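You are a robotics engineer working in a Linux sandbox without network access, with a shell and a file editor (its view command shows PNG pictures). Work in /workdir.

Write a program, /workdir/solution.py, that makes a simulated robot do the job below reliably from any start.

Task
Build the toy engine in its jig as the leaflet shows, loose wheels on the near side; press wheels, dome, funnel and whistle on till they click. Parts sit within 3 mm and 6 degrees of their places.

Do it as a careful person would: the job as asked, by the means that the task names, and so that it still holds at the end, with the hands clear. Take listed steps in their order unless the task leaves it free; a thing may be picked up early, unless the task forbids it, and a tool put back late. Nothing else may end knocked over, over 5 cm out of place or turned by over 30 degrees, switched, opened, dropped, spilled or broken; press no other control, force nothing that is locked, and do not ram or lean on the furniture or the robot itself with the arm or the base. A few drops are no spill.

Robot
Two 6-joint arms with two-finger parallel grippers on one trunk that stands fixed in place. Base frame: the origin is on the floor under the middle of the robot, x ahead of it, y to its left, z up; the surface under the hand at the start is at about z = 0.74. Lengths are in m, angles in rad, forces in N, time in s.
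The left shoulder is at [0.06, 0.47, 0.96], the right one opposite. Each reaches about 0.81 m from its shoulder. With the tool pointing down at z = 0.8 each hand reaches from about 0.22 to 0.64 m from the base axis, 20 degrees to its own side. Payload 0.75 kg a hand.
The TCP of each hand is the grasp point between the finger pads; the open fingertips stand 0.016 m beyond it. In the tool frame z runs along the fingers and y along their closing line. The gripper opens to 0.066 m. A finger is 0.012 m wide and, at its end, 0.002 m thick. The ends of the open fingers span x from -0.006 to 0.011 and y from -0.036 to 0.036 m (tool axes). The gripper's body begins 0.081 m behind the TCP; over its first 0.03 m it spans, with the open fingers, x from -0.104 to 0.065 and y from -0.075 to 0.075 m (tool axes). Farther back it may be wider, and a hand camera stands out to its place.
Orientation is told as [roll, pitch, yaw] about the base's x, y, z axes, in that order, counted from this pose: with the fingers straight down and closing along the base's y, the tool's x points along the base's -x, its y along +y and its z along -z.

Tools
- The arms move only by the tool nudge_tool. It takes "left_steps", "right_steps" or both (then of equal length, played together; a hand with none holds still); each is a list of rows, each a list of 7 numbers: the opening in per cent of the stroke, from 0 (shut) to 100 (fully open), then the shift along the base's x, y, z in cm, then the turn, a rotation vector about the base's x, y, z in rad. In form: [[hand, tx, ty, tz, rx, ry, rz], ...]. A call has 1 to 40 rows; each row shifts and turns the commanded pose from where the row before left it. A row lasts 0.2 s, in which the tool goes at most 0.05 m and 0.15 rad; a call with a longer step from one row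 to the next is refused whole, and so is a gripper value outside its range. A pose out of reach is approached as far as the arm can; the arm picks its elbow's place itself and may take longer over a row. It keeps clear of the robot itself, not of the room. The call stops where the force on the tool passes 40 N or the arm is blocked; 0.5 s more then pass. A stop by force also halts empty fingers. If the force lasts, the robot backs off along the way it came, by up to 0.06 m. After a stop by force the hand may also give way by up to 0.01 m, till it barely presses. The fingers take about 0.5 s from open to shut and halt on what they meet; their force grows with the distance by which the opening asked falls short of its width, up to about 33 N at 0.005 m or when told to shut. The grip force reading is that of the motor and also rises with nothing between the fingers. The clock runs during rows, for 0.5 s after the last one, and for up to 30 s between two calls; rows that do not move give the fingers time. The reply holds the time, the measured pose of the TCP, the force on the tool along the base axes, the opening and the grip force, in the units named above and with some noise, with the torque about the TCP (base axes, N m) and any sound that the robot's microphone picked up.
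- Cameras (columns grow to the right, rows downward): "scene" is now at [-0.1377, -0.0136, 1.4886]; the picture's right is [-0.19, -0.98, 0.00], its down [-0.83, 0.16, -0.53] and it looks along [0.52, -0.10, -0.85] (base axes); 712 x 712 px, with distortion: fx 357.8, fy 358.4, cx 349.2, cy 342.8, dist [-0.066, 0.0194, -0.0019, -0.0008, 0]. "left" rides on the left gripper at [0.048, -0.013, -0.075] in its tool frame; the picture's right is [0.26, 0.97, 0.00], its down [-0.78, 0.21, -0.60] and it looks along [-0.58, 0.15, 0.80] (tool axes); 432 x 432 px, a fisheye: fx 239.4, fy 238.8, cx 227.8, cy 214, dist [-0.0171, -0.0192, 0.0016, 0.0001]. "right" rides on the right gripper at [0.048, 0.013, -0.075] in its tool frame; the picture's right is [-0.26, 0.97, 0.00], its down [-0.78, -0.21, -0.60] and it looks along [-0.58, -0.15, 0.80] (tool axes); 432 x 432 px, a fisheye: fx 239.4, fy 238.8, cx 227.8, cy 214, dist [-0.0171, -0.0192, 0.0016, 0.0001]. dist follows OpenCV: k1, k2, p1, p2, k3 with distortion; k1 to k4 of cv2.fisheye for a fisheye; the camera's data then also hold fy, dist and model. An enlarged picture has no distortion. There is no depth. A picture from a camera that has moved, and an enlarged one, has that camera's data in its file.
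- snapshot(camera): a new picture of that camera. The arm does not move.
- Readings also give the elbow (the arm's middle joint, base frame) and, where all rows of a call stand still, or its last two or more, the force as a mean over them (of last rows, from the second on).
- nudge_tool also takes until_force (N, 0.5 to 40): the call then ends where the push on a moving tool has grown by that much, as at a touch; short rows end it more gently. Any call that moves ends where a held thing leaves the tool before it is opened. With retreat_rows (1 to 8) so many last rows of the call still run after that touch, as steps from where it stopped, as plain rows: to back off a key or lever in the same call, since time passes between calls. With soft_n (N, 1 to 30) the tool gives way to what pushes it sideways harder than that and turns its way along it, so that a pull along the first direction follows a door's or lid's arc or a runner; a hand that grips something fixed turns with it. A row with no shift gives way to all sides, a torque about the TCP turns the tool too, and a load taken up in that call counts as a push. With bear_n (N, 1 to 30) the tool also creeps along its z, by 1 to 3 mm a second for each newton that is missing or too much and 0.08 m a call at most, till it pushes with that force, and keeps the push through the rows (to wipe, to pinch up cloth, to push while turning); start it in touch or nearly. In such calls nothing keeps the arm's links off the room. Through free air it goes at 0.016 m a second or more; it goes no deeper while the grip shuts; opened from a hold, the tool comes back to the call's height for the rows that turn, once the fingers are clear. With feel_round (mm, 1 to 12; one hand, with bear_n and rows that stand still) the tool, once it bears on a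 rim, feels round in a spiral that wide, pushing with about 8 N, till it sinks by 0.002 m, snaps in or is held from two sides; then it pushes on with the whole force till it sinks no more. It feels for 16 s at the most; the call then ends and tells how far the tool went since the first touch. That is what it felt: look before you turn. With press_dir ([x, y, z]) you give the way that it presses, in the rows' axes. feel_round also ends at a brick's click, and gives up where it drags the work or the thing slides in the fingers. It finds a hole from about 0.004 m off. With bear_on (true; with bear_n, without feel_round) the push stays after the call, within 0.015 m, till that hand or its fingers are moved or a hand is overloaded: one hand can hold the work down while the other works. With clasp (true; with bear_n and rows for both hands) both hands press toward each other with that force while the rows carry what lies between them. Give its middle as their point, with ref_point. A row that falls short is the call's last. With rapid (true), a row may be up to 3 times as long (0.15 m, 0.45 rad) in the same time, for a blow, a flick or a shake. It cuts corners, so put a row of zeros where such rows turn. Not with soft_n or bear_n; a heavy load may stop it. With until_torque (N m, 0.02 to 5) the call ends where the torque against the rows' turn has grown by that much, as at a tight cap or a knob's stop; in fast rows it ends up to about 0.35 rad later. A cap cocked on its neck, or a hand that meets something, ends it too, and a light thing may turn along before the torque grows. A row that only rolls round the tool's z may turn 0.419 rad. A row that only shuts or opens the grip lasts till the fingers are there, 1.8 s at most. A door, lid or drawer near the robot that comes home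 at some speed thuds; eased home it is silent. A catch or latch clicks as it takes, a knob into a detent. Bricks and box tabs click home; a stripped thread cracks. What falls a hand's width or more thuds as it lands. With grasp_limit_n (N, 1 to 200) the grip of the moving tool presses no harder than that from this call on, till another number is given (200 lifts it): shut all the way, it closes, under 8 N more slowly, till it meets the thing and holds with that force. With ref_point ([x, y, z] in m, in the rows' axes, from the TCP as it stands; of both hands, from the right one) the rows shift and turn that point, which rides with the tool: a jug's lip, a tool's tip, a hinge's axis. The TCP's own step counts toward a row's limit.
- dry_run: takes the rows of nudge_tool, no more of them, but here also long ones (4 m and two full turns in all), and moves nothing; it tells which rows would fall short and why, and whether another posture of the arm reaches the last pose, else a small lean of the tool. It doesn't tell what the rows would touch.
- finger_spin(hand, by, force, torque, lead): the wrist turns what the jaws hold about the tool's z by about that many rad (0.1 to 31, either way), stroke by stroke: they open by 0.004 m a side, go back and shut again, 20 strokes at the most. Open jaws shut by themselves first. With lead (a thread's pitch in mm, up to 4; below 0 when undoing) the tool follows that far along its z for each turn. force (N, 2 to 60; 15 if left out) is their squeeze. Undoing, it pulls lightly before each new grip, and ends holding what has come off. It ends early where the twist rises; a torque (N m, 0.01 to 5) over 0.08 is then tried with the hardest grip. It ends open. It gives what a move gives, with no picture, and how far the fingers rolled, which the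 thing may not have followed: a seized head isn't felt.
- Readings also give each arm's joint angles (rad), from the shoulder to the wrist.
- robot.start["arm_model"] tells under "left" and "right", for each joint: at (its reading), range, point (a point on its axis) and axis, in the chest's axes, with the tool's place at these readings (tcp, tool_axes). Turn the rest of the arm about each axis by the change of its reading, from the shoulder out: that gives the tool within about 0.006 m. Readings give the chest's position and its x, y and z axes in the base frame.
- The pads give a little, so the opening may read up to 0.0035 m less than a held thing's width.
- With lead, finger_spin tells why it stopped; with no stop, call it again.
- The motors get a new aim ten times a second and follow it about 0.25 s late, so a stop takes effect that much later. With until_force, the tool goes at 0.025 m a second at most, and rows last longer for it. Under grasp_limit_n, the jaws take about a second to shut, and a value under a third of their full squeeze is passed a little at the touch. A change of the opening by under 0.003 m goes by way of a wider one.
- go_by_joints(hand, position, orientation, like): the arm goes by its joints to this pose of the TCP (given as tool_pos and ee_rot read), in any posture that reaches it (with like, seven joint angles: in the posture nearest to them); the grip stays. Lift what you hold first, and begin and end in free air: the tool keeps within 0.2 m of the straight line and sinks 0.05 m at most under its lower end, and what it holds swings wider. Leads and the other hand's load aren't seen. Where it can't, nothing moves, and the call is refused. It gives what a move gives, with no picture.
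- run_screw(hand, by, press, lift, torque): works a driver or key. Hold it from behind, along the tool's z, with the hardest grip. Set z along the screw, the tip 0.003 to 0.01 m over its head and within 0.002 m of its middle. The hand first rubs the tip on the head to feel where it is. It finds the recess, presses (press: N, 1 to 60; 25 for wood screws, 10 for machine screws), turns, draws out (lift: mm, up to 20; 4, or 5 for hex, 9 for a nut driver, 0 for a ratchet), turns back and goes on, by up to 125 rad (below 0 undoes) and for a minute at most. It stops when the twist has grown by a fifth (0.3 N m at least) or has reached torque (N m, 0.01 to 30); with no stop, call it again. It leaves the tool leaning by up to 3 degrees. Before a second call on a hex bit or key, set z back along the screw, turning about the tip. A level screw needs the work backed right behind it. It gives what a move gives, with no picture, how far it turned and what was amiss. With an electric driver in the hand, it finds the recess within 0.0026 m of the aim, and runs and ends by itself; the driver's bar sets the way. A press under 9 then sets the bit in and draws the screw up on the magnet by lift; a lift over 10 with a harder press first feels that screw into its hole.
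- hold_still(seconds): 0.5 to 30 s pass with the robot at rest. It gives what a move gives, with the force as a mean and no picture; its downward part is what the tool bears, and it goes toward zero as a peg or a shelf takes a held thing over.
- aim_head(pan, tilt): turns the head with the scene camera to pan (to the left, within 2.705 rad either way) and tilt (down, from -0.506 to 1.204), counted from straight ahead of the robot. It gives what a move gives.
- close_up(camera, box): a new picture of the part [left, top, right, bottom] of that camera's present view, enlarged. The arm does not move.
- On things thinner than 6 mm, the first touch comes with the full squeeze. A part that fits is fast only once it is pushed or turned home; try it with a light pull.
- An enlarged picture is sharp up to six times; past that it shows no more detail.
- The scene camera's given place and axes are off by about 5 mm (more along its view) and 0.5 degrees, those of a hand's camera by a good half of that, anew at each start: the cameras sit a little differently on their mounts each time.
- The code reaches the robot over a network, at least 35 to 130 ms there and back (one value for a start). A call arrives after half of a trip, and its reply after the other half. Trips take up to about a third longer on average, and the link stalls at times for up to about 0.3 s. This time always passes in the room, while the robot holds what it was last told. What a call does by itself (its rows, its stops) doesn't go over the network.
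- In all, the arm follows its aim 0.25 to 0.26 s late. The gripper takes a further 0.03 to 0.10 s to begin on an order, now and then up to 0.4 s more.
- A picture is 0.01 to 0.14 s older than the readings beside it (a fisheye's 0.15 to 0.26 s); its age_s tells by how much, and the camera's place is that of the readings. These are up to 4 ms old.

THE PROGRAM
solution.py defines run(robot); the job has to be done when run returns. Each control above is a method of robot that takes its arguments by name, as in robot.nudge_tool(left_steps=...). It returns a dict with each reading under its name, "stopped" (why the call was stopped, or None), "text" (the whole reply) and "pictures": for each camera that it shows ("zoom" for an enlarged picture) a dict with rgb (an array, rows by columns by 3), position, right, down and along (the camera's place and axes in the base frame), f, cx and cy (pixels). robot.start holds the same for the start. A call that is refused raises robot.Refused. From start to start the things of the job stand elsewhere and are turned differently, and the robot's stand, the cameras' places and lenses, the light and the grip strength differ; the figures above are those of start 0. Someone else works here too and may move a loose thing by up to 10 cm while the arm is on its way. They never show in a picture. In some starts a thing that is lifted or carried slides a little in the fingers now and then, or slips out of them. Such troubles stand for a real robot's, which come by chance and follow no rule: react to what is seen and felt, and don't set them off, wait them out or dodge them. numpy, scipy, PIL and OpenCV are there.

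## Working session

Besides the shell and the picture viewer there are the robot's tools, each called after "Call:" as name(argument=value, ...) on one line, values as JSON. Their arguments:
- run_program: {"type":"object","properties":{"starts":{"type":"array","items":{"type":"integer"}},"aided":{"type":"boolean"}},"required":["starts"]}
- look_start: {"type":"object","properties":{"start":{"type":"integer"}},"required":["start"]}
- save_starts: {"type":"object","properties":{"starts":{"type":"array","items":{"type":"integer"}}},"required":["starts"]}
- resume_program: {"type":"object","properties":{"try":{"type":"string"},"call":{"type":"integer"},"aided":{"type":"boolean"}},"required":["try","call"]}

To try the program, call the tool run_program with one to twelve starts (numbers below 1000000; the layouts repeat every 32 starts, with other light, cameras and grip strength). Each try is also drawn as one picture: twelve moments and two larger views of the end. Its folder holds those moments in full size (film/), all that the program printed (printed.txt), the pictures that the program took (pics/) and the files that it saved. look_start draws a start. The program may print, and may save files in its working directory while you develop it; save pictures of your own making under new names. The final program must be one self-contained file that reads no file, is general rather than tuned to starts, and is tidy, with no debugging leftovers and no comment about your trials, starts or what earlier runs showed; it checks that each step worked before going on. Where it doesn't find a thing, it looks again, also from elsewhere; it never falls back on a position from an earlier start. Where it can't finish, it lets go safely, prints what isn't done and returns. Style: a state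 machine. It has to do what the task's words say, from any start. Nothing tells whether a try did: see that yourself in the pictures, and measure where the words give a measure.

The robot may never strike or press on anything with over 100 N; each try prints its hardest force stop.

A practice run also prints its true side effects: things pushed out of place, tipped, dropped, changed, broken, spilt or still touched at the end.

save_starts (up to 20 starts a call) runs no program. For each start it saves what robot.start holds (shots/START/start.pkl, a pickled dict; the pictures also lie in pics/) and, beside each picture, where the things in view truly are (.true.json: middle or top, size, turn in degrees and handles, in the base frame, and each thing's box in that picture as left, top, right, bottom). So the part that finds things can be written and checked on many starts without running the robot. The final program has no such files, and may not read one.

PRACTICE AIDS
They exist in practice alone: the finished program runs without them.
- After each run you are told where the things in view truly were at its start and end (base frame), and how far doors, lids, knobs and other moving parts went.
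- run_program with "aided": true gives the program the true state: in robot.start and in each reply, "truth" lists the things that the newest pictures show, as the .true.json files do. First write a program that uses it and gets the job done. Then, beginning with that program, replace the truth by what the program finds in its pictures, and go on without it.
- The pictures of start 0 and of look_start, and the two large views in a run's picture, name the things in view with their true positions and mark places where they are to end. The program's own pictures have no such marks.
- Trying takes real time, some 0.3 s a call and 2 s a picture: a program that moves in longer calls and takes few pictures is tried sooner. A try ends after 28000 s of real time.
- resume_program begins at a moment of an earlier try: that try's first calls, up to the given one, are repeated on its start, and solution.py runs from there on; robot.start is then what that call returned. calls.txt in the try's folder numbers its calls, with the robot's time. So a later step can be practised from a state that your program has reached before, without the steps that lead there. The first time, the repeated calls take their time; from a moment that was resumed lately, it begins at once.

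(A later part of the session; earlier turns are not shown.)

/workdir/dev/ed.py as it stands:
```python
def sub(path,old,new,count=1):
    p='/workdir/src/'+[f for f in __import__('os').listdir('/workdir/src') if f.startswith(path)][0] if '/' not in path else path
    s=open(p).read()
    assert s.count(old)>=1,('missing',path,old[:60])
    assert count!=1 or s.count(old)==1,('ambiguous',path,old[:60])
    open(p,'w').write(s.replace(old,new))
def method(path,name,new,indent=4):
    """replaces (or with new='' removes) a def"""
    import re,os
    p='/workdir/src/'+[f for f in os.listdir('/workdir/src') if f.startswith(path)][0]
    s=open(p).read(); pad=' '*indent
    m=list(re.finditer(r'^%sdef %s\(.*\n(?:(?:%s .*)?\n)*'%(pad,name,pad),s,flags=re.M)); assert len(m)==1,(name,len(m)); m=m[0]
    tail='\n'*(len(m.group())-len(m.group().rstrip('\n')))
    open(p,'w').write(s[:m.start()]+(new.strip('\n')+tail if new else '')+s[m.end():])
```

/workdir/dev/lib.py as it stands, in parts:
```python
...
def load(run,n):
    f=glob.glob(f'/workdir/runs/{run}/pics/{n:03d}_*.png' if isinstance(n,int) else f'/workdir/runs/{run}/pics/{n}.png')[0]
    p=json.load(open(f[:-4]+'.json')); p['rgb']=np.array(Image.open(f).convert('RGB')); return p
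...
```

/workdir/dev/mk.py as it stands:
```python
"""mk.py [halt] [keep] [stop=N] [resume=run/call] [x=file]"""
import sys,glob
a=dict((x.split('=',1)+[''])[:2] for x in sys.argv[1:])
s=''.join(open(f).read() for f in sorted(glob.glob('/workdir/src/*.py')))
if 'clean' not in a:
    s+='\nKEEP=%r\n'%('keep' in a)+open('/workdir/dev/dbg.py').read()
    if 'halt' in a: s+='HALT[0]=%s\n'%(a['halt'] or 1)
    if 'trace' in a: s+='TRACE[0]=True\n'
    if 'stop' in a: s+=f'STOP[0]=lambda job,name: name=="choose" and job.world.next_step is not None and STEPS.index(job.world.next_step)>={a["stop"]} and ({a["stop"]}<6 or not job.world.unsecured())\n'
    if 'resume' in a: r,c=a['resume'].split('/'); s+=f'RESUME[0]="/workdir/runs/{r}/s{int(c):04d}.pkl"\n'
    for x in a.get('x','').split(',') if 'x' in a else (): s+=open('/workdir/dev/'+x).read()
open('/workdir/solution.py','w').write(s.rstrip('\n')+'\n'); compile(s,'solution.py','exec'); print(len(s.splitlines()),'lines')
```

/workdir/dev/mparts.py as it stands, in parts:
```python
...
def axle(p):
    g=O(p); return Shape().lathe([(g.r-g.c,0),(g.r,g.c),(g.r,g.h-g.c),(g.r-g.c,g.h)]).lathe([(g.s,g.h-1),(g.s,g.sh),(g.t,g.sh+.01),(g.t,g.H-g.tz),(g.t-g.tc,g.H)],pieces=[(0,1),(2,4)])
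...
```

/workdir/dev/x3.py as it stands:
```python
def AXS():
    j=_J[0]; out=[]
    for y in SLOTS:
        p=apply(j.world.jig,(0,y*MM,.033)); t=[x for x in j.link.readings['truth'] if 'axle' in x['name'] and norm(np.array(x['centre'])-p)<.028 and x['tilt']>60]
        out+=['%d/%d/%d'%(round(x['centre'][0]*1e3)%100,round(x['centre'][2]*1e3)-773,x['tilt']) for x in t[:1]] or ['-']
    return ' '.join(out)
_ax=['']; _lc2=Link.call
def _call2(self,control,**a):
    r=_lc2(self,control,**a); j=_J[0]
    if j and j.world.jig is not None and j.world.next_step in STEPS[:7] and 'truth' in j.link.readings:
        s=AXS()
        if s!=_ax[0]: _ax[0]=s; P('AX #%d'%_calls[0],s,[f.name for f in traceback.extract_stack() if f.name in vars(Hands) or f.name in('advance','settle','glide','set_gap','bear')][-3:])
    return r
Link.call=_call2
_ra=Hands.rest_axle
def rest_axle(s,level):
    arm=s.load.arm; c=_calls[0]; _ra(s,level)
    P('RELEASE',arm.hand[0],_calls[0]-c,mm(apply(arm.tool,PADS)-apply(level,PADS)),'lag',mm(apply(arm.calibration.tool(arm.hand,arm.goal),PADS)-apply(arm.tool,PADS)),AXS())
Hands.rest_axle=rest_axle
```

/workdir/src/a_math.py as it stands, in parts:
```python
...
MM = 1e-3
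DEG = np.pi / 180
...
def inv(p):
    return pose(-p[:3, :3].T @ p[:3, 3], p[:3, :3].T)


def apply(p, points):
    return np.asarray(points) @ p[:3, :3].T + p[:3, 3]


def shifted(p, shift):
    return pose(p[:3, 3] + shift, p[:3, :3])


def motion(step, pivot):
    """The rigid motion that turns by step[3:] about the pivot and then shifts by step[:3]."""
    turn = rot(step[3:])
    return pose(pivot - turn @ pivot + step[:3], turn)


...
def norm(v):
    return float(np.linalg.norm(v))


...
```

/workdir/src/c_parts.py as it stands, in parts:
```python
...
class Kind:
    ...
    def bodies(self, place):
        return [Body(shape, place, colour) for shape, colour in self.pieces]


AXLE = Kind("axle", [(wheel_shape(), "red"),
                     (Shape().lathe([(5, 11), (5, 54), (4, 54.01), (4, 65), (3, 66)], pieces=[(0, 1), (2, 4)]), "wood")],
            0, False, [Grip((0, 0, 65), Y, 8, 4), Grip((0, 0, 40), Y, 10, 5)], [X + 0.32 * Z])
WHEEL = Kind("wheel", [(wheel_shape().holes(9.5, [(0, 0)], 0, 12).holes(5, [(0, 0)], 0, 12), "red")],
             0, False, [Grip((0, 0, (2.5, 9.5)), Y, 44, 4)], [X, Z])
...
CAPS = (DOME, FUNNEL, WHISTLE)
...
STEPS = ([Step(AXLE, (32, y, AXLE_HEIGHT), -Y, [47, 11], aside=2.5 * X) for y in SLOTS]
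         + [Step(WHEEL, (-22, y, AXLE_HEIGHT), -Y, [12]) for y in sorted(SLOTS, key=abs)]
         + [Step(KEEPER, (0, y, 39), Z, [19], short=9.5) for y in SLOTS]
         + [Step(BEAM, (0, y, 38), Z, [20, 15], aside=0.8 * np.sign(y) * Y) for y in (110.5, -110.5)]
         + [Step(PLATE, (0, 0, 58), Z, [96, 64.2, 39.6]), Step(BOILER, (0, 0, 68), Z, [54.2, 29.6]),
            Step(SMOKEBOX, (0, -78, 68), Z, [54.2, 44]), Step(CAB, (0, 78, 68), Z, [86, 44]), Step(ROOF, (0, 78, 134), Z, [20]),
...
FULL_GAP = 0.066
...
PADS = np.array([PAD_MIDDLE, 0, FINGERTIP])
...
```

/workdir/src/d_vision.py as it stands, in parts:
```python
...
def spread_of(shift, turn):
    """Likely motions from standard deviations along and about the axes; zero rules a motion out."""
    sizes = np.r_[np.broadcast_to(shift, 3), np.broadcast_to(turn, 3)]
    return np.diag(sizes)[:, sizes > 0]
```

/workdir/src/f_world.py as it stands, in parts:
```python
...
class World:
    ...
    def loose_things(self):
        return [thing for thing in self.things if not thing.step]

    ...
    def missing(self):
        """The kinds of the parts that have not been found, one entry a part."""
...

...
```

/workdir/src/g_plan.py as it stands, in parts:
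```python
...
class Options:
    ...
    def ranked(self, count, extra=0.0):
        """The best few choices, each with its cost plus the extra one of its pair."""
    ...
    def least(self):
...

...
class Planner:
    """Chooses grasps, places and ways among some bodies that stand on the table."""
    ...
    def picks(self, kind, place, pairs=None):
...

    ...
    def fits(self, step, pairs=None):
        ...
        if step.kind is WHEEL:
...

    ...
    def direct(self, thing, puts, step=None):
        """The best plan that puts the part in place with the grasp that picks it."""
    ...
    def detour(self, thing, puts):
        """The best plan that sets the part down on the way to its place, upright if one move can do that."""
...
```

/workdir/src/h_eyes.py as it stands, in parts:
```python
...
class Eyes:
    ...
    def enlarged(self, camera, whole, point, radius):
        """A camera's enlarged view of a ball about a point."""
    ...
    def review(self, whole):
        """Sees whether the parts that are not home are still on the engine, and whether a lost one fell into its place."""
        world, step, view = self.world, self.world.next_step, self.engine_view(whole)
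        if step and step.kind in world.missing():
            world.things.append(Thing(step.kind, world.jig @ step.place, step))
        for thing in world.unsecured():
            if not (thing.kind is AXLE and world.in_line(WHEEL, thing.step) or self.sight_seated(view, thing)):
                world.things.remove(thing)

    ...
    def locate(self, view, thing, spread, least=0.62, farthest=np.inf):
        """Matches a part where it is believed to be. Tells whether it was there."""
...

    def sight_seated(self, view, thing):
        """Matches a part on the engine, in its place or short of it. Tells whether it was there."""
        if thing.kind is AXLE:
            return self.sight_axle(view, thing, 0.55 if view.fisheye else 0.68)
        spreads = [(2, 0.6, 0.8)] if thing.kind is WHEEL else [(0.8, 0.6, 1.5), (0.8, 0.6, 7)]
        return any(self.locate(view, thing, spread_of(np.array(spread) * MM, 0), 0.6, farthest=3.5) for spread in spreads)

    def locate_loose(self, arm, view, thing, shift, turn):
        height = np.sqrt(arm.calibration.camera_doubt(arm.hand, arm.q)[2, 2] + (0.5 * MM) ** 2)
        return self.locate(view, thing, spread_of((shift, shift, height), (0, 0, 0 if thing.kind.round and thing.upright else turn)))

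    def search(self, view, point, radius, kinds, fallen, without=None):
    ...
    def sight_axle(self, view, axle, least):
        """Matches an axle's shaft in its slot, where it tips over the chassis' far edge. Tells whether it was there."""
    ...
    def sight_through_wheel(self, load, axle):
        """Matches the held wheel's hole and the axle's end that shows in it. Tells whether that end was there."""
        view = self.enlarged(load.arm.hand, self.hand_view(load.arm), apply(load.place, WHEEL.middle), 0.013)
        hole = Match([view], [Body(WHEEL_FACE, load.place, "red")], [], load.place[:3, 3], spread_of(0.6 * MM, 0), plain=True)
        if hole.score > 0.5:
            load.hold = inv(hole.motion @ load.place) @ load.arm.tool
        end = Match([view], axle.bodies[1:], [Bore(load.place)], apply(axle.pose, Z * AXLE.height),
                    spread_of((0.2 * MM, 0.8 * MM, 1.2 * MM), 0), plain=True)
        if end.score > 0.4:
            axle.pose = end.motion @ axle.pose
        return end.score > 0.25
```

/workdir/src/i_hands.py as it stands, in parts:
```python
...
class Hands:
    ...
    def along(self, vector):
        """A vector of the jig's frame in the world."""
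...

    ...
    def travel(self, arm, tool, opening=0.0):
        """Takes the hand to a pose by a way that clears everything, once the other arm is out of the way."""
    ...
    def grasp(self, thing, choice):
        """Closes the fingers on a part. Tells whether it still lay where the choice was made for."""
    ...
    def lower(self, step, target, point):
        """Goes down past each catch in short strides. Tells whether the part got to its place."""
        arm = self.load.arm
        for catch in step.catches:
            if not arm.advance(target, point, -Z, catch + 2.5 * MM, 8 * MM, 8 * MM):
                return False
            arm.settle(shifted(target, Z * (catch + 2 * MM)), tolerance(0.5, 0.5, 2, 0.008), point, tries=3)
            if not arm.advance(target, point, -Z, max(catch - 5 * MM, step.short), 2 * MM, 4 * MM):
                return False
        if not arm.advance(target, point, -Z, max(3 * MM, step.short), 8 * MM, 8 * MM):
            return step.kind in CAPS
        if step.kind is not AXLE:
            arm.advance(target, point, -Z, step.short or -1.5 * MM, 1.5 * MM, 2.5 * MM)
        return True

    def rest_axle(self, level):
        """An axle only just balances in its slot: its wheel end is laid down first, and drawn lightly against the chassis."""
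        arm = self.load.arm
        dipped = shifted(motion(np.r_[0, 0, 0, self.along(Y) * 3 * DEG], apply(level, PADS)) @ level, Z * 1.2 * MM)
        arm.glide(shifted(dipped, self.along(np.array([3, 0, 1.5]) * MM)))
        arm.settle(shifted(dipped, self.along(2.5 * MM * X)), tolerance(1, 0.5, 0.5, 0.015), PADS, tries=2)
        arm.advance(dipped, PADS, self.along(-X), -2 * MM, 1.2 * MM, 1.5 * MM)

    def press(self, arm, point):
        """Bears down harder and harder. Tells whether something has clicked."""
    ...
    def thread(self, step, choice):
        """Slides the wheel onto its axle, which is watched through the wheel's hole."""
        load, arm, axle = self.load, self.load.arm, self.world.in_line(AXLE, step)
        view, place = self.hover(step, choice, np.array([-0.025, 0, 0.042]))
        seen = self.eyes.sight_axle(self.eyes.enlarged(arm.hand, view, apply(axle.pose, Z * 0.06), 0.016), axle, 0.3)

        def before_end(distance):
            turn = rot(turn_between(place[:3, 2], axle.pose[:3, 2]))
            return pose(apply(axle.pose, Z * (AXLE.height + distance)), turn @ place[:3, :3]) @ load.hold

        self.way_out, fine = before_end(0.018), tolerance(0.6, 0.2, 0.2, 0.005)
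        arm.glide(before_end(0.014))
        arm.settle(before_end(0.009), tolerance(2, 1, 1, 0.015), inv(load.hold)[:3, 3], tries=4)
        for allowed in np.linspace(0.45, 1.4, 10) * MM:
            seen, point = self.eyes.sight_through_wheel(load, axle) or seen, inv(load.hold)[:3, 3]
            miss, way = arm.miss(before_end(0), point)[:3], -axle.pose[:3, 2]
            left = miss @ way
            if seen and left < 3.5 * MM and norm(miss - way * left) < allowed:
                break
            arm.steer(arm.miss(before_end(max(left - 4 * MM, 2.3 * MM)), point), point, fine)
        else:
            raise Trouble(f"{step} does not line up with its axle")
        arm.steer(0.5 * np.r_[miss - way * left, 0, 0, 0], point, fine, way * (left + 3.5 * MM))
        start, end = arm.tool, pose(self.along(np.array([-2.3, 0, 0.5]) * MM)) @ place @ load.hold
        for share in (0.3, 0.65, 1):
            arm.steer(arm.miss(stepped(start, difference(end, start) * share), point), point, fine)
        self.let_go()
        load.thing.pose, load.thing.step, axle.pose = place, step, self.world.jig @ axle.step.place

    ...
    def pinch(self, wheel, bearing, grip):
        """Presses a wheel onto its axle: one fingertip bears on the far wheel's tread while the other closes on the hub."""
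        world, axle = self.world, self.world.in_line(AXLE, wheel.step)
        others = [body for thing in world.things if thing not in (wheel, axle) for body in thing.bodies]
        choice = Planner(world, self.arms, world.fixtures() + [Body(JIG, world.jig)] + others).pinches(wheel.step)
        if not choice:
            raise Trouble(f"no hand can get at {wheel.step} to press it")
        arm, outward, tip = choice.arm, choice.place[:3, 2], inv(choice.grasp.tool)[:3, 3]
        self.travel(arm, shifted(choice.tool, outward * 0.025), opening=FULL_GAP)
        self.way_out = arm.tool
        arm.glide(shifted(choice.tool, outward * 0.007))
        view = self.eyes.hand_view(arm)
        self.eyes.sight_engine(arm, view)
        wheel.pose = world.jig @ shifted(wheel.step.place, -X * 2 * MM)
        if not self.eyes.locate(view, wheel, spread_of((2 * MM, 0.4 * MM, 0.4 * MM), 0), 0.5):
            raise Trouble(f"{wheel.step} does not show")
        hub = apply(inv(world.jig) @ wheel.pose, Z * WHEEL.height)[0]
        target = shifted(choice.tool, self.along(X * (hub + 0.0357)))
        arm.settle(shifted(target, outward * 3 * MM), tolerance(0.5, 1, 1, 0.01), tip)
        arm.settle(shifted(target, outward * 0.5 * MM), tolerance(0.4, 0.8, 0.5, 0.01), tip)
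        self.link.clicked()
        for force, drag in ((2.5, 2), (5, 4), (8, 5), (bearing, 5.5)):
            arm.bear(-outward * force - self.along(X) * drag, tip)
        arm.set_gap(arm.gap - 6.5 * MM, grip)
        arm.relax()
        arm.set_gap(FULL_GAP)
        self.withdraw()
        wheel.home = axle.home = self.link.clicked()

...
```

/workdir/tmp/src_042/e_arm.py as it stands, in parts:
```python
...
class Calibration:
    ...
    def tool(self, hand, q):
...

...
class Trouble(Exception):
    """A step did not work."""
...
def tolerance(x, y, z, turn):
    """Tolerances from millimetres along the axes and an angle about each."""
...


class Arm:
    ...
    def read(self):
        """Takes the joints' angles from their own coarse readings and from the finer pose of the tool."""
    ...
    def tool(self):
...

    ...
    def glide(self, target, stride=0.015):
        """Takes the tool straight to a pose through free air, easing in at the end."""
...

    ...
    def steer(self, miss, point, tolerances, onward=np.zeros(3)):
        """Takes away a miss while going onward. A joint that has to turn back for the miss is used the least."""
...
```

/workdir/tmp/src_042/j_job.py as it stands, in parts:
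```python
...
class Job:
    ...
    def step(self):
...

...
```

```bash
cd /workdir && for s in 4 15 5; do echo == $s; grep -vE 'AX #' runs/045_start$s/o.txt | grep -B24 -A3 'arm was stopped' | grep -vE 'bear \[|  gap|  #' | sed "s/  */ /g; s/\[ /[/g; s/'//g; s/np.float64//g" | cut -c1-150; done
```

```text
== 4
 745 T [-4. 0. -5.] [27.6 54.2 -34.4 31.5] [(-5, 774, 86), (-35, 776, 88)]
 746 T [-5. 0. -8.] [28.1 53.8 -33.9 30.8] [(-5, 774, 85), (-34, 777, 89)]
 747 T [-5. 0. -12.] [28.6 53.5 -33.3 30.2] [(-5, 775, 84), (-34, 778, 90)]
 753 T gap 65.3 [28. 53.3 -33.1 30.2] [(-5, 775, 83), (-34, 778, 90)]
 755 T [0. 0. 0.] [26.6 53.7 -31.7 31.2] [(-2, 774, 87), (-32, 775, 90)]
 757 T gap 65.4 [29.3 54.3 -31.7 30.9] [(-2, 774, 86), (-32, 776, 90)]
 758 PINCH (12, 9) the wheel at -52 mm False [(-2, 773, 90), (-33, 772, 90)]
 758 PRESS call 536 real 636
 758 T before flush [(-2, 773, 90), (-33, 772, 90)]
 765 engine v119 0.87/235 [0.6 0.3 0.6]
 767 settle n 1 [0.1 -1.2 -0.6 2.2 -5.6 -11.8]
 767 T set [48.9 48.6 48.9 48.6] [(-2, 773, 90), (-33, 772, 90)]
 773 adv False n 7 end -4.0 miss [1.8 0.7 -2.6 -11. 15.6 7.4] lag [7.4 -2.4 3.4]
 773 poke the axle at -52 mm right 1 -1.8
 774 T [0. 0. 0.] [37.3 51.5 37.3 51.5] [(-9, 773, 90), (-40, 772, 90)]
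 776 T after flush [(-9, 773, 90), (-40, 772, 90)]
 783 engine v120 0.78/452 [-2.3 0.9 0.7]
 783 locate wheel v120 0.57/46 True [-3.2 1.2 -0.9 0. 0. 0. ]
 786 TROUBLE the right arm was stopped: stopped in row 1 (right hand): the force on the tool passed its limit at 45 N (the readings are from after the
 786 HALT
 786 END calls 557 views 120 real 659 cpu 84
== 15
 665 T [-4. 0. -5.] [27.8 54.1 -34.2 32.3] [(-2, 774, 85), (-30, 776, 87)]
 666 T [-5. 1. -8.] [28. 54. -33.9 32.1] [(-2, 774, 85), (-30, 776, 87)]
 668 T [-6. 1. -12.] [28.7 53.5 -33.1 31.4] [(-1, 774, 84), (-30, 777, 89)]
 674 T gap 65.4 [27.3 53.9 -34.1 31.7] [(-3, 774, 85), (-30, 777, 85)]
 676 T [0. 0. 0.] [23.1 54.7 -32.4 34.5] [(-1, 774, 88), (-29, 775, 88)]
 677 T gap 65.7 [29.9 56.5 -31.8 34.1] [(-1, 773, 90), (-28, 773, 90)]
 678 PINCH (12, 9) the wheel at +52 mm True [(-1, 773, 90), (-28, 773, 90)]
 678 PRESS call 460 real 600
 678 T before flush [(-1, 773, 90), (-32, 772, 90)]
 693 engine v94 0.80/225 [0.7 -0.2 0.2]
 695 settle n 1 [-0.6 0.7 -0.9 2.3 -5.2 -1.2]
 695 T set [49.6 47.6 49.6 47.5] [(-1, 773, 90), (-32, 772, 90)]
 701 adv False n 7 end -4.0 miss [1.7 1.4 -1.7 -10.3 12.5 9. ] lag [7.6 -5.2 0.8]
 701 poke the axle at -52 mm right 25 -1.7
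 702 T [0. 0. 0.] [37.3 46.5 37.3 46.4] [(-5, 773, 90), (-36, 772, 90)]
 704 T after flush [(-5, 773, 90), (-36, 772, 90)]
 712 engine v95 0.71/457 [-2.5 -0.7 1.2]
 712 locate wheel v95 0.62/49 True [-3.3 -0.6 -1.4 0. 0. 0. ]
 716 TROUBLE the right arm was stopped: stopped in row 1 (right hand): the force on the tool passed its limit at 40 N (the readings are from after the
 716 RECOVER call 484 real 626
 717 SURVEY call 485 real 627
== 5
 508 T [-4. 0. -5.] [25.5 54.4 -36.4 32. ] [(5, 773, 88), (-23, 774, 88)]
 509 T [-5. 0. -8.] [26.6 53.6 -35.3 31.1] [(5, 774, 85), (-23, 776, 86)]
 511 T [-5. 0. -12.] [26.9 53.4 -34.9 30.6] [(5, 774, 85), (-23, 777, 87)]
 517 T gap 64.9 [26.1 53.4 -34.8 31. ] [(5, 774, 85), (-23, 777, 85)]
 518 T [0. 0. 0.] [24.1 54.5 -33.6 33.2] [(6, 774, 86), (-22, 776, 86)]
 520 T gap 64.5 [26.8 55.4 -33.7 33.1] [(5, 773, 90), (-22, 773, 90)]
 521 PINCH (12, 9) the wheel at +0 mm True [(5, 773, 90), (-22, 773, 90)]
 521 PRESS call 371 real 506
 521 T before flush [(5, 773, 90), (-24, 773, 90)]
 531 engine v90 0.84/174 [0.6 -0.8 0.3]
 535 settle n 3 [0.7 0.6 3.5 -5.3 -1. 0.2]
 535 T set [46.3 44.2 46.3 44.2] [(5, 773, 90), (-25, 773, 90)]
 542 adv False n 8 end -4.0 miss [2.9 -1. -0.9 3. 6.7 0.9] lag [5.5 2.4 2.3]
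 542 poke the axle at +52 mm left 12 -2.9
 543 T [0. 0. 0.] [33.4 48.5 33.4 48.5] [(3, 773, 90), (-27, 773, 90)]
 545 T after flush [(3, 773, 90), (-27, 773, 90)]
 556 engine v91 0.77/449 [-2. -0.8 0.2]
 556 locate wheel v91 0.54/50 True [0.4 -0.5 -2.3 0. 0. 0. ]
 560 TROUBLE the left arm was stopped: stopped in row 1 (left hand): the force on the tool passed its limit at 41 N (the readings are from after the s
 560 RECOVER call 397 real 535
 561 SURVEY call 398 real 536
```

```bash
cd /workdir && for s in 15 5; do echo == $s; grep -E 'RELEASE|PINCH|TROUBLE' runs/045_start$s/o.txt | sed "s/  */ /g; s/\[ /[/g; s/'//g; s/np.float64//g" | cut -c1-110; done; grep -E ' T |PINCH|poke' runs/045_start7/o.txt | grep -v 'AX #' | sed "s/  */ /g; s/\[ /[/g; s/'//g; s/np.float64//g" | cut -c1-130 | head -30
```

```text
== 15
 252 RELEASE l 4 [0.6 0.9 1.5] lag [-1.2 -1. 0.5] 79/0/89 - -
 314 RELEASE l 8 [-1.7 1. 2. ] lag [-1.1 -2.1 1.9] 79/1/87 78/1/90 -
 397 RELEASE l 8 [-1.8 0.4 1.1] lag [-2.7 -0.8 -0.2] 79/1/87 79/1/86 78/0/90
 629 PINCH (12, 9) the wheel at +0 mm True [(-1, 773, 90), (-28, 773, 90)]
 678 PINCH (12, 9) the wheel at +52 mm True [(-1, 773, 90), (-28, 773, 90)]
 716 TROUBLE the right arm was stopped: stopped in row 1 (right hand): the force on the tool passed its limit 
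 889 TROUBLE there is no way to fit the axle at -52 mm
 889 TROUBLE there is no way to fit the axle at -52 mm
== 5
 197 RELEASE l 7 [0.2 0.5 1.7] lag [-2.1 -1.9 -0.4] 28/1/88 - -
 251 RELEASE l 6 [0.3 0.6 1.7] lag [-3.3 -0.6 -1.4] 28/1/88 28/2/88 -
 322 RELEASE l 4 [0.9 -0.1 1.9] lag [-1.6 -0.4 -0.4] 30/2/85 31/3/82 30/1/88
 521 PINCH (12, 9) the wheel at +0 mm True [(5, 773, 90), (-22, 773, 90)]
 560 TROUBLE the left arm was stopped: stopped in row 1 (left hand): the force on the tool passed its limit at
 628 RELEASE l 6 [-0.3 0.6 1.7] lag [-1.4 -1.8 1.2] 29/1/89 30/0/90 30/0/90
 683 TROUBLE the wheel at +52 mm does not show in its place
 746 RELEASE l 10 [-1.5 0.8 1.1] lag [-5. -1.7 -0.5] 28/1/89 30/0/90 29/0/90
 754 TROUBLE the wheel is not where it was
 539 T before flush [(7, 773, 90), (-22, 772, 90)]
 550 T set [47.9 48.3 47.8 48.3] [(7, 773, 90), (-22, 772, 90)]
 557 poke the axle at +0 mm left 12 -2.8
 558 T [0. 0. 0.] [34.2 50.1 34.1 50.1] [(4, 773, 90), (-25, 772, 90)]
 560 T after flush [(4, 773, 90), (-25, 772, 90)]
 571 T set [26.2 58.6 -36. 36.3] [(6, 773, 90), (-23, 772, 90)]
 572 T set [25.6 55.1 -36.7 33.1] [(6, 773, 90), (-23, 772, 90)]
 574 T [-2. -0. -2.] [26.3 54.5 -35.9 32.1] [(6, 773, 88), (-23, 774, 88)]
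 575 T [-4. -0. -5.] [26.8 54.1 -35.4 31.5] [(6, 774, 87), (-22, 775, 87)]
 576 T [-5. -0. -8.] [27. 53.9 -35. 31. ] [(6, 774, 87), (-22, 775, 87)]
 577 T [-5. -0. -12.] [27.4 53.6 -34.5 30.4] [(6, 774, 86), (-22, 775, 88)]
 583 T gap 64.7 [26.5 53.6 -34. 30.6] [(6, 774, 87), (-21, 775, 87)]
 585 T [0. 0. 0.] [27.1 55.6 -33.2 32.3] [(7, 773, 90), (-20, 773, 90)]
 587 T gap 66.0 [27.3 56. -34.2 32.1] [(8, 773, 90), (-19, 773, 90)]
 588 PINCH (12, 9) the wheel at +0 mm True [(8, 773, 90), (-19, 773, 90)]
 588 T before flush [(9, 773, 90), (-21, 772, 90)]
 601 T set [47.3 47.4 47.2 47.4] [(8, 773, 90), (-21, 772, 90)]
 608 poke the axle at +52 mm left 12 -3.4
 610 T [0. 0. 0.] [35.7 53.4 35.6 53.4] [(4, 773, 90), (-25, 772, 90)]
 611 T after flush [(4, 773, 90), (-25, 772, 90)]
 626 T set [24.3 58.4 -37.9 36.6] [(5, 773, 90), (-24, 772, 90)]
 627 T set [24.1 55.8 -38.1 34. ] [(5, 773, 90), (-24, 772, 90)]
 628 T [-2. 0. -2.] [23.9 54.1 -38.2 32.2] [(5, 773, 89), (-24, 773, 89)]
 629 T [-4. 0. -5.] [24.2 53.8 -37.9 31.8] [(5, 773, 89), (-24, 773, 89)]
 630 T [-5. 1. -8.] [25.2 53.7 -36.8 31.4] [(5, 774, 87), (-24, 775, 88)]
 632 T [-6. 1. -12.] [25.8 53.3 -36. 30.7] [(5, 774, 86), (-23, 776, 86)]
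 638 T gap 65.0 [25.6 53.2 -35.2 30.7] [(5, 774, 86), (-22, 776, 86)]
 640 T [0. 0. 0.] [24.1 54.6 -32. 33.6] [(8, 773, 90), (-19, 773, 90)]
 641 T gap 66.0 [27.2 56. -34.4 32.9] [(8, 773, 90), (-19, 773, 90)]
 642 PINCH (12, 9) the wheel at +52 mm True [(8, 773, 90), (-19, 773, 90)]
```

```bash
cd /workdir && f() { sed "s/  */ /g; s/\[ /[/g; s/'//g; s/np.float64//g" | cut -c1-140; }; awk '$1>=655 && $1<=760' runs/045_start5/o.txt | grep -vE 'settle|adv|engine' | f | head -50; echo; awk '$1>=300 && $1<=325' runs/045_start5/o.txt | f | head -30
```

```text
 657 #469 nudge_tool stops so far: 1, the hardest at 41 N
 658 #470 hold_still stops so far: 1, the hardest at 41 N
 658 held v109 0.86 n 56 True [1.8 0.4 -0.1 -4.3 -32.1 -2.6] gap 41.2
 658 axle v110 0.21/447 False tip [-32.8 51.5 36.8] tilt 4.7
 660 #473 nudge_tool stops so far: 1, the hardest at 41 N
 661 #474 nudge_tool stops so far: 1, the hardest at 41 N
 662 #475 hold_still stops so far: 1, the hardest at 41 N
 662 bore v112 0.20/230 False tip in wheel [0.1 -0.1 -9.3] in jig [-32.8 51.5 36.8]
 663 #478 nudge_tool stops so far: 1, the hardest at 41 N
 664 #479 hold_still stops so far: 1, the hardest at 41 N
 664 bore v114 0.20/213 False tip in wheel [0.1 0.5 -5.4] in jig [-32.8 51.5 36.8]
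 666 #482 nudge_tool stops so far: 1, the hardest at 41 N
 667 #483 hold_still stops so far: 1, the hardest at 41 N
 667 bore v116 0.22/210 False tip in wheel [0.3 -0.6 -3. ] in jig [-32.8 51.5 36.8]
 668 #486 nudge_tool stops so far: 1, the hardest at 41 N
 669 #487 hold_still stops so far: 1, the hardest at 41 N
 669 bore v118 0.18/193 False tip in wheel [0.4 -0.3 -2.4] in jig [-32.8 51.5 36.8]
 670 #490 nudge_tool stops so far: 1, the hardest at 41 N
 672 #491 hold_still stops so far: 1, the hardest at 41 N
 672 bore v120 0.17/204 False tip in wheel [0.1 0.3 -1.8] in jig [-32.8 51.5 36.8]
 673 #494 nudge_tool stops so far: 1, the hardest at 41 N
 674 #495 hold_still stops so far: 1, the hardest at 41 N
 674 bore v122 0.27/192 True tip in wheel [-0.2 -0.8 -1.1] in jig [-32.8 51.5 36.8]
 675 #498 nudge_tool stops so far: 1, the hardest at 41 N
 676 #499 nudge_tool stops so far: 1, the hardest at 41 N
 677 #500 nudge_tool stops so far: 1, the hardest at 41 N
 678 #501 nudge_tool stops so far: 1, the hardest at 41 N
 679 #502 nudge_tool stops so far: 1, the hardest at 41 N
 681 #503 nudge_tool stops so far: 1, the hardest at 41 N
 681 AX #503 - 31/0/90 30/0/90 [thread, let_go, set_gap]
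 681 gap 48.0 -> 48.1
 682 #504 nudge_tool stops so far: 1, the hardest at 41 N
 682 INSPECT call 504 real 651
 682 TRUE the wheel at +52 mm [(array([-20., -9., -21.]), 19, -120.0)]
 683 #505 hold_still stops so far: 1, the hardest at 41 N
 683 locate wheel v123 0.08/67 False [0. 0. 0. 0. 0. 0.]
 683 TROUBLE the wheel at +52 mm does not show in its place
 683 RECOVER call 506 real 652
 683 SURVEY call 506 real 652
 691 #507 nudge_tool stops so far: 1, the hardest at 41 N
 691 locate wheel v125 0.99/73 True [0.7 -0. -1. 0. 0. 0. ]
 691 locate wheel v125 0.17/73 False [0. 0. 0. 0. 0. 0.]
 691 axle v125 0.52/178 False tip [-34. 52. 33.] tilt 0.0
 691 review: unsecured [the wheel at -52 mm, the axle at -52 mm]
 691 survey missing [] fallen [(wheel, array([365., 116., 762.]))]
 691 PLAN s515 [the axle at +52 mm] axle at [487. 114.] left lean 63>27 w 8.0 cost 1.9+0.8 FIT 1s
 691 PICK call 515 real 669
 703 #516 nudge_tool stops so far: 1, the hardest at 41 N
 704 #517 hold_still stops so far: 1, the hardest at 41 N
 704 locate axle v132 0.93/48 True [0.7 -0.1 -0.2 0. 0. 0. ]

 300 AX #179 29/1/87 30/2/85 31/10/91 [fit, lower, advance]
 300 adv False n 5 end 6.0 miss [-0.7 2. -9.7 7. 8. -0.4] lag [1.3 -2.7 6. ]
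 301 AX #180 29/1/87 30/2/85 31/11/91 [fit, fit, bear]
 302 AX #181 29/1/87 30/2/85 - [fit, fit, glide]
 304 engine v44 0.87/275 [-0. -0.8 0. ]
 304 held v45 0.74 0.74 0.74 n 248 True [-0.2 0.5 -0.2 -1. 3.2 -2.8] gap 6.7
 307 settle n 3 [1.1 -0.7 -1.6 4.7 -1.8 10.6]
 310 adv True n 4 end 42.0 miss [1. 1.2 -41.6 9.5 0.4 17.6] lag [-1.5 -0.7 -1.7]
 313 AX #194 29/1/87 30/2/85 31/17/90 [fit, lower, advance]
 314 AX #195 29/1/87 30/2/85 31/13/90 [fit, lower, advance]
 314 adv True n 4 end 13.5 miss [0. 0.3 -13.4 9.3 1. 1. ] lag [-0.4 0.5 -1.4]
 315 AX #196 29/1/87 30/2/85 32/14/91 [fit, lower, settle]
 316 AX #197 29/1/87 30/2/85 31/12/90 [fit, lower, settle]
 316 settle n 2 [0.4 -0.3 1. -0.1 2.9 2.5]
 316 AX #198 29/1/87 30/2/85 30/10/90 [fit, lower, advance]
 317 AX #199 29/1/87 30/2/85 30/7/90 [fit, lower, advance]
 318 AX #200 29/1/87 30/2/85 31/5/90 [fit, lower, advance]
 318 adv True n 3 end 6.0 miss [0.2 -0.6 -5.7 1.2 -1.7 -0.6] lag [-1. -0.1 -1.3]
 319 AX #201 29/1/86 31/3/82 32/3/91 [fit, lower, advance]
 319 adv True n 1 end 3.0 miss [-0.8 -0.2 -3.2 -2.7 5.9 3.6] lag [-0.2 -0.2 -1.3]
 320 AX #202 30/2/85 31/3/82 31/0/89 [rest_axle, rest_axle, glide]
 320 settle n 0 [-0.3 -0.3 -0.4 -4.8 2.8 0.5]
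 321 AX #203 30/2/85 31/3/82 30/1/88 [rest_axle, rest_axle, advance]
 322 adv False n 3 end -2.0 miss [-0.9 0.1 -0.7 -0.6 -1.4 2.9] lag [1.6 0.3 0.4]
 322 RELEASE l 4 [0.9 -0.1 1.9] lag [-1.6 -0.4 -0.4] 30/2/85 31/3/82 30/1/88
 324 AX #206 30/2/85 31/3/82 30/1/87 [fit, let_go, set_gap]
 324 gap 22.3 -> 22.9
 325 INSPECT call 207 real 320
 325 TRUE the axle at -52 mm [(array([7., -13., 1.]), 87, -78.0)]
```

```bash
cd /workdir && f() { sed "s/  */ /g; s/\[ /[/g; s/'//g; s/np.float64//g" | cut -c1-140; }; awk '$1>=565 && $1<=620' runs/045_start4/o.txt | grep -vE 'settle|adv|engine' | f | head; echo;  awk '$1>=250 && $1<=296' runs/045_start4/o.txt | f | head -30; cat runs/04[45]_start*/o.txt | grep 'adv True' | sed 's/.*lag//; s/[][]//g' | awk '{print sqrt($1*$1+$2*$2+$3*$3)}' | sort -n | awk '{a[NR]=$1} END{print NR,a[int(NR/2)],a[int(NR*.9)],a[int(NR*.99)],a[NR]}'
```

```text
 566 gap 53.1 -> 53.6
 567 INSPECT call 389 real 484
 567 TRUE the wheel at +52 mm [(array([-10., 1., -1.]), 90, -91.0)]
 568 locate wheel v89 1.00/46 True [-0.9 -0.3 0.1 0. 0. 0. ]
 568 TROUBLE there is no way to fit the wheel at -52 mm
 568 RECOVER call 391 real 486
 568 SURVEY call 391 real 486
 577 locate wheel v91 0.96/73 True [0.3 -0.1 -1.5 0. 0. 0. ]
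 577 locate wheel v91 1.00/76 True [0. 0. -1.5 0. 0. 0. ]
 577 axle v91 0.85/117 True tip [-32.9 -52.7 37.9] tilt 5.9

 254 engine v33 0.87/233 [-0.4 -0.2 0.2]
 254 held v34 0.86 n 231 True [-0.2 0.6 -0.3 0.6 -2.3 -0.6] gap 6.7
 256 engine v35 0.84/211 [-0.4 -0.3 0.3]
 256 held v36 0.82 0.82 0.82 n 228 True [-0.2 0.6 -0.2 -0.3 -1.1 -1.3] gap 6.7
 258 adv True n 1 end 49.5 miss [0.2 -0.2 -48.9 -4. -7.5 -1.2] lag [-1. -0. -0.4]
 258 settle n 0 [0.2 -0.2 0.1 -4. -7.5 -1.2]
 261 adv True n 4 end 42.0 miss [-1.1 -0. -42. -7.7 2.2 0.5] lag [-0.8 0.1 -0.2]
 264 AX #136 29/1/88 30/23/90 - [fit, lower, advance]
 266 AX #137 29/1/88 29/10/90 - [fit, lower, advance]
 266 adv True n 4 end 13.5 miss [0.8 -1.7 -9.8 -8.2 -4.3 -4. ] lag [-0.7 -0. -0.8]
 266 AX #138 29/1/88 30/11/91 - [fit, lower, settle]
 266 settle n 1 [0.3 -0.1 1.6 -5.4 1.5 -1.2]
 267 AX #139 29/1/88 30/12/91 - [fit, lower, advance]
 268 AX #140 29/1/88 30/9/90 - [fit, lower, advance]
 269 AX #141 29/1/88 30/8/91 - [fit, lower, advance]
 270 AX #142 29/1/87 30/9/91 - [fit, lower, advance]
 270 adv False n 4 end 6.0 miss [-0. 1.7 -9. 6.1 4.2 -2.9] lag [-0. -2.2 4.2]
 271 AX #143 29/1/87 30/8/90 - [fit, fit, bear]
 272 AX #144 29/1/87 - - [fit, fit, glide]
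 273 engine v37 0.86/205 [-0.3 -0.7 0. ]
 273 held v38 0.81 0.80 0.81 n 226 True [-0.2 0.8 -0.3 -1.2 -1. -4. ] gap 6.7
 276 adv True n 2 end 49.5 miss [0.8 -0.4 -48.7 2.5 5.2 -2.1] lag [-0.5 -1.2 1.6]
 278 settle n 3 [-1.1 -0.5 2. 2.7 3.2 2.3]
 281 adv False n 3 end 42.0 miss [0. 0.8 -48.5 5. 6.8 -3. ] lag [-0.2 -1.8 4.2]
 284 engine v39 0.85/217 [-0.1 -0.6 0.4]
 284 held v40 0.82 0.82 0.82 n 227 True [-0.2 0.7 -0.3 -2.4 -0.2 -3.1] gap 6.7
 287 settle n 3 [0.1 -1.5 -0.1 1.7 -2.8 3. ]
 290 adv True n 3 end 42.0 miss [-0.2 -1.3 -41.7 -1. 2.1 6.2] lag [-0.6 1. -4.3]
 292 AX #168 29/1/87 31/27/91 - [fit, lower, advance]
 293 AX #169 29/1/87 30/18/90 - [fit, lower, advance]
329 1.45602 3.31361 4.72017 7.75242
```

```bash
cd /workdir && cat > dev/st.py <<'EOF'
"""loads a saved job state offline: exec this, then job=state('045_start4',391)"""
exec(open('/workdir/dev/lib.py').read())
def mm(v): return np.round(np.asarray(v)*1e3,1)
def state(run,call):
    refs={('kind',k.name):k for k in {s.kind for s in STEPS}}; refs.update({('step',i):s for i,s in enumerate(STEPS)})
    f=min(glob.glob(f'/workdir/runs/{run}/s0*.pkl')+glob.glob(f'/workdir/runs/{run}/s1*.pkl'),key=lambda f:abs(int(f[-8:-4])-call))
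    u=type('U',(pickle.Unpickler,),dict(persistent_load=lambda s,k: None if k=='robot' else globals()[k[1]] if k[0]=='class' else refs[tuple(k)]))(open(f,'rb'))
    return u.load()[0]
EOF
cat > tmp/t.py <<'EOF'
exec(open('/workdir/dev/st.py').read())
job=state('045_start4',391); w=job.world; step=w.next_step; print(step)
for t in w.things:
    if t.step: print(t.step, mm(apply(inv(w.jig),t.middle)))
for t in w.loose_things():
    if t.kind is WHEEL:
        p=Planner(w,job.arms,w.bodies(t)); print(mm(t.middle),p.picks(WHEEL,t.pose).least(),p.fits(step).least(),p.direct(t,p.fits(step),step),p.detour(t,p.fits(step)))
        o=p.fits(step); print([(c.arm.hand,round(c.cost,1),round(np.degrees(c.grasp.lean))) for c in o.ranked(6)])
print(w.missing())
EOF
python3 tmp/t.py; grep 'AX #' runs/045_start5/o.txt | awk '$1>=620 && $1<=660' | cut -c1-100;  grep -E 'PLAN|survey' runs/045_start4/o.txt | cut -c1-130 | tail -8
```

```text
the wheel at -52 mm
the axle at -52 mm [  0.4 -52.8  34.1]
the axle at +52 mm [-1. 52. 33.]
the wheel at +52 mm [-28.9  51.7  33.1]
the wheel at +0 mm [-28.6  -0.8  32.9]
the axle at +0 mm [-1.  0. 33.]
[588.   92.2 746. ] 0.2824907630209184 inf None None
[]
[]
 620 AX #445 31/9/90 30/0/90 30/0/90 ['fit', 'lower', 'advance']
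 621 AX #446 31/6/90 30/0/90 30/0/90 ['fit', 'lower', 'advance']
 622 AX #447 31/4/90 30/0/90 30/0/90 ['fit', 'lower', 'advance']
 623 AX #448 31/2/90 30/0/90 30/0/90 ['fit', 'lower', 'advance']
 623 AX #449 31/0/89 30/0/90 30/0/90 ['rest_axle', 'rest_axle', 'glide']
 624 AX #450 31/1/89 30/0/90 30/0/90 ['rest_axle', 'rest_axle', 'settle']
 625 AX #451 32/1/89 30/0/90 30/0/90 ['rest_axle', 'rest_axle', 'advance']
 626 AX #452 29/1/89 30/0/90 30/0/90 ['rest_axle', 'rest_axle', 'advance']
 630 AX #455 29/1/86 30/0/90 30/0/90 ['fit', 'let_go', 'set_gap']
 649 AX #468 - 30/0/90 30/0/90 ['withdraw', 'glide']
 315 PLAN s194 [the axle at +0 mm] axle at [ 502. -152.] right lean 45>45 w 8.0 cost 1.0+1.3 FIT 2s
 375 PLAN s243 [the axle at -52 mm] axle at [467. 252.] left lean 0>0 w 10.0 cost 0.0+0.0 to [277. 198.] 2s
 410 PLAN s266 [the axle at -52 mm] axle at [278. 198.] right lean 54>39 w 8.0 cost 1.5+1.0 FIT 1s
 474 PLAN s317 [the wheel at +0 mm] wheel at [341. 110.] right lean 36>55 w 44.0 cost 0.7+2.1 FIT 0s
 516 PLAN s353 [the wheel at +52 mm] wheel at [516. 119.] left lean 36>59 w 44.0 cost 0.7+2.7 FIT 0s
 577   survey missing [] fallen []
 577 PLAN s400 [the wheel at -52 mm] wheel at [588.  92.] left lean 24>24 w 44.0 cost 0.3+0.4 to [337. 148.] 0s
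 612 PLAN s423 [the wheel at -52 mm] wheel at [338. 149.] right lean 36>54 w 44.0 cost 0.8+5.0 FIT 0s
```

```bash
cd /workdir && cat > tmp/e.py <<'EOF'
import sys; sys.path.insert(0,'/workdir/dev')
from ed import *
method('e','settle','''
    def lag(self, point):
        """How far a point of the tool is from where it is being steered to."""
        return self.miss(self.calibration.tool(self.hand, self.goal), point)[:3]

    def settle(self, target, tolerances, point=np.zeros(3), tries=6):
        """Corrects the tool's pose till each part of its miss is within the tolerances."""
        for _ in range(tries):
            miss = self.miss(target, point)
            excess = np.abs(miss / tolerances).max()
            if excess < 1:
                return
            if norm(self.lag(point)) > 8 * MM:
                raise Trouble(f"something holds the {self.hand} hand up")
            self.steer(miss, point, tolerances * 0.5 / max(1, excess / 2))
''')
method('e','advance','''
    def advance(self, target, point, way, end, stride, patience, gain=0.7):
        """Goes along a way till the target is no farther than end. Tells whether nothing held the tool up.

        It steers back to the line by a share of its miss, but lets itself be guided while something slows it.
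        It gives up once the tool has fallen behind by patience, which presses with about a newton a millimetre."""
        behind, miss = 0.0, self.miss(target, point)
        while (left := miss[:3] @ way) > end + 0.4 * MM:
            onward, aside = min(stride, max(left - end, 1 * MM)), miss - np.r_[way * left, 0, 0, 0]
            self.steer(aside * gain * (behind < 1 * MM), point, tolerance(0.3, 0.3, 0.3, 0.004), way * onward)
            miss, lag = self.miss(target, point), self.lag(point)
            lost = onward - (left - miss[:3] @ way)
            behind = behind + lost if lost > 0.3 * onward else 0.0
            if behind > (patience if lag @ way > 0.7 * patience else 3 * patience) or norm(np.cross(lag, way)) > 7 * MM:
                return False
        return True
''')
sub('i','''        if not arm.advance(target, point, -Z, max(3 * MM, step.short), 8 * MM, 8 * MM):
            return step.kind in CAPS
        if step.kind is not AXLE:
            arm.advance(target, point, -Z, step.short or -1.5 * MM, 1.5 * MM, 2.5 * MM)
''','''        if not arm.advance(target, point, -Z, max(3 * MM, step.short), 8 * MM, 8 * MM, gain=0.3):
            return step.kind in CAPS
        if step.kind is not AXLE:
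            arm.advance(target, point, -Z, step.short or -1.5 * MM, 1.5 * MM, 2.5 * MM, gain=0)
''')
method('i','rest_axle','''
    def rest_axle(self, level):
        """An axle only just balances in its slot: its wheel end is laid down first, and drawn lightly against the chassis."""
        arm, across = self.load.arm, self.along(Y)
        dipped = motion(np.r_[Z * 1 * MM - across * (arm.miss(level, PADS)[:3] @ across), across * 3 * DEG], apply(level, PADS)) @ level
        arm.glide(shifted(dipped, self.along(np.array([2.5, 0, 1]) * MM)))
        if arm.advance(dipped, PADS, self.along(-X), 0.4 * MM, 1.5 * MM, 4 * MM, gain=0.5):
            arm.advance(dipped, PADS, self.along(-X), -2.5 * MM, 1.2 * MM, 1.8 * MM, gain=0.5)
''')
sub('i','''        self.travel(arm, shifted(choice.tool, outward * 0.025), opening=FULL_GAP)
        self.way_out = arm.tool
        arm.glide(shifted(choice.tool, outward * 0.007))
''','''        astride = shifted(choice.tool, self.along(-X * 4 * MM))
        self.travel(arm, shifted(astride, outward * 0.028), opening=FULL_GAP)
        self.way_out = arm.tool
        arm.settle(shifted(astride, outward * 0.028), tolerance(1, 2, 2, 0.02), tip, tries=2)
        arm.advance(astride, tip, -outward, 7 * MM, 5 * MM, 5 * MM)
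''')
sub('i','''        seen = self.eyes.sight_axle(self.eyes.enlarged(arm.hand, view, apply(axle.pose, Z * 0.06), 0.016), axle, 0.3)
''','''        seen = self.eyes.sight_axle(self.eyes.enlarged(arm.hand, view, apply(axle.pose, Z * 0.06), 0.016), axle, 0.4)
''')
sub('i','''            if seen and left < 3.5 * MM and norm(miss - way * left) < allowed:
                break
''','''            if left < 3.5 * MM and not seen:
                raise Trouble(f"{axle.step} does not show through the wheel")
            if left < 3.5 * MM and norm(miss - way * left) < allowed:
                break
''')
sub('h','''        return end.score > 0.25
''','''        return end.score > 0.4
''')
method('h','sight_seated','''
    def sight_seated(self, view, thing):
        """Matches a part on the engine, in its place or short of it. Tells whether it was there."""
        if thing.kind is AXLE:
            return self.sight_axle(view, thing, 0.55 if view.fisheye else 0.68)
        place, entry = self.world.jig @ thing.step.place, self.world.jig[:3, :3] @ thing.step.entry
        spreads = [(2, 0.6, 0.8)] if thing.kind is WHEEL else [(0.8, 0.6, 1.5), (0.8, 0.6, 7)]
        seen = any(self.locate(view, thing, spread_of(np.array(spread) * MM, 0), 0.6, farthest=3.5) for spread in spreads)
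        thing.pose = shifted(thing.pose, np.cross(entry, np.cross(entry, thing.middle - apply(place, thing.kind.middle))))
        return seen
''')
EOF
python3 tmp/e.py; python3 - <<'EOF'
import numpy as np
e=np.array([0,0,1.]);v=np.array([1,2,3.]);print(np.cross(e,np.cross(e,v)))
EOF
cd /workdir; cat dev/plan_test.py; python3 dev/mk.py halt=4 stop=7 x=x2.py,x3.py
```

```text
[-1. -2.  0.]
exec(open('/workdir/dev/lib.py').read())
def layouts():
    S,W=pickle.load(open('/workdir/tmp/col.pkl','rb')); W=dict(W)
    for f in sorted(glob.glob('/workdir/runs/*/world.pkl')): W[int(f.split('/')[-2].split('start')[1])%32]=pickle.load(open(f,'rb'))
    return W
def fake_arms(jig):
    cal=Calibration(jig[:3,3]); arms=[]
    for h in HANDS:
        a=Arm.__new__(Arm); a.hand=h; a.calibration=cal; a.q=a.goal=a.reach(PARKING[h]); arms.append(a)
    return arms
def world_of(st):
    W=layouts(); w=World(); w.jig=W[st][0]; w.leaflet=W[st][1]; w.things=[Thing(kind_of(n),p) for n,p in W[st][2]]; return w
def lean(c): return round(np.degrees(np.arccos(-c.tool[2,2])))
def why(w,arms,t,step):
    pl=Planner(w,arms,w.bodies(t)); picks,fits=pl.fetches(t),pl.fits(step)
    return f'[at {t.middle[:2]} picks {np.isfinite(picks.bounds).sum()}/{len(picks.ranked(3))} fits {np.isfinite(fits.bounds).sum()}/{len(fits.ranked(3))}]'
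def simulate(w,arms):
    out=[]
    for step in STEPS:
        if step.kind is KEEPER and step.y>0:
            for s in STEPS[3:6]:
                c=Planner(w,arms,w.fixtures()+w.loose()+[b for t in w.things if t.step and t.step.y!=s.y for b in t.bodies]+[Body(JIG,w.jig)]).pinches(s)
                out.append('PINCH NOPLAN' if c is None else f'pinch {c.arm.hand[0]}{lean(c)} {c.cost:.1f}')
        for n in range(12):
            c=[t for t in w.things if t.kind is step.kind and not t.step]
            if not c: out.append(step.kind.name+' none'); break
            t0=time.time(); ahead=plan_ahead(w,arms,step) if step in (STEPS[0],STEPS[6],STEPS[11]) else None; p=ahead or plan_step(w,arms,step)
            if p is None or n==11: t=c[0]; out.append(f'{step} NOPLAN '+why(w,arms,t,step)); t.step=step; t.pose=w.jig@step.place; break
            t=p.thing
            out.append(f'{t.kind.name[:3]} {p.pick.arm.hand[0]}{lean(p.pick)}>{lean(p.put)} {p.pick.cost:.1f}+{p.put.cost:.1f}'+('' if p.step else f' RAKE {p.raked.kind.name} {mm(p.put.place[:2,3]-p.pick.place[:2,3]).round()}' if p.raked else ' AHEAD' if ahead else ' REL' if t.kind is step.kind else ' CLEAR')+(' %.0fs'%(time.time()-t0) if time.time()-t0>4 else ''))
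            if p.step: t.step=step; t.pose=w.jig@step.place; break
            if p.raked:
                d=p.put.place[:3,3]-p.pick.place[:3,3]; u=unit(d); front=(p.put.place[:3,3]@u)+.12
                for o in sorted(w.loose_things(),key=lambda o:o.middle@u):
                    r=o.middle-p.pick.place[:3,3]; cs=apply(o.pose,o.kind.corners)@u
                    if o is not t and r@u>0 and abs(np.cross(u,r)[2])<.04 and cs.min()<front: k=front-cs.min(); o.pose=shifted(o.pose,u*k); front=cs.max()+k
                p.raked.relays+=1
            else: t.pose=p.put.place; t.relays+=1
    return out
if __name__=='__main__':
  t0=time.time(); print({k.name:len(grasps_of(k)) for k in KINDS},'%.1fs'%(time.time()-t0))
  for st in map(int,sys.argv[1:]):
    w=world_of(st); arms=fake_arms(w.jig); t0=time.time(); out=simulate(w,arms)
    print(st,w.jig[:2,3],'%.0fs'%(time.time()-t0),'rel',sum('REL' in o for o in out),'ahead',sum('AHEAD' in o for o in out),'clear',sum('CLEAR' in o for o in out),'; '.join(o for o in out if 'NOPLAN' in o or 'RAKE' in o or 'CLEAR' in o or 'AHEAD' in o or 'none' in o or max(map(float,__import__('re').findall(r'\d+\.\d',o)))>3.5) if os.environ.get('Q') else '; '.join(out),flush=True)
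2513 lines
```

```bash
cd /workdir && (Q=1 nohup python3 dev/plan_test.py 0 1 2 3 4 5 6 7 8 9 10 11 12 13 14 15 > tmp/plan.txt 2>&1 &)
```

```text
(no output)
```

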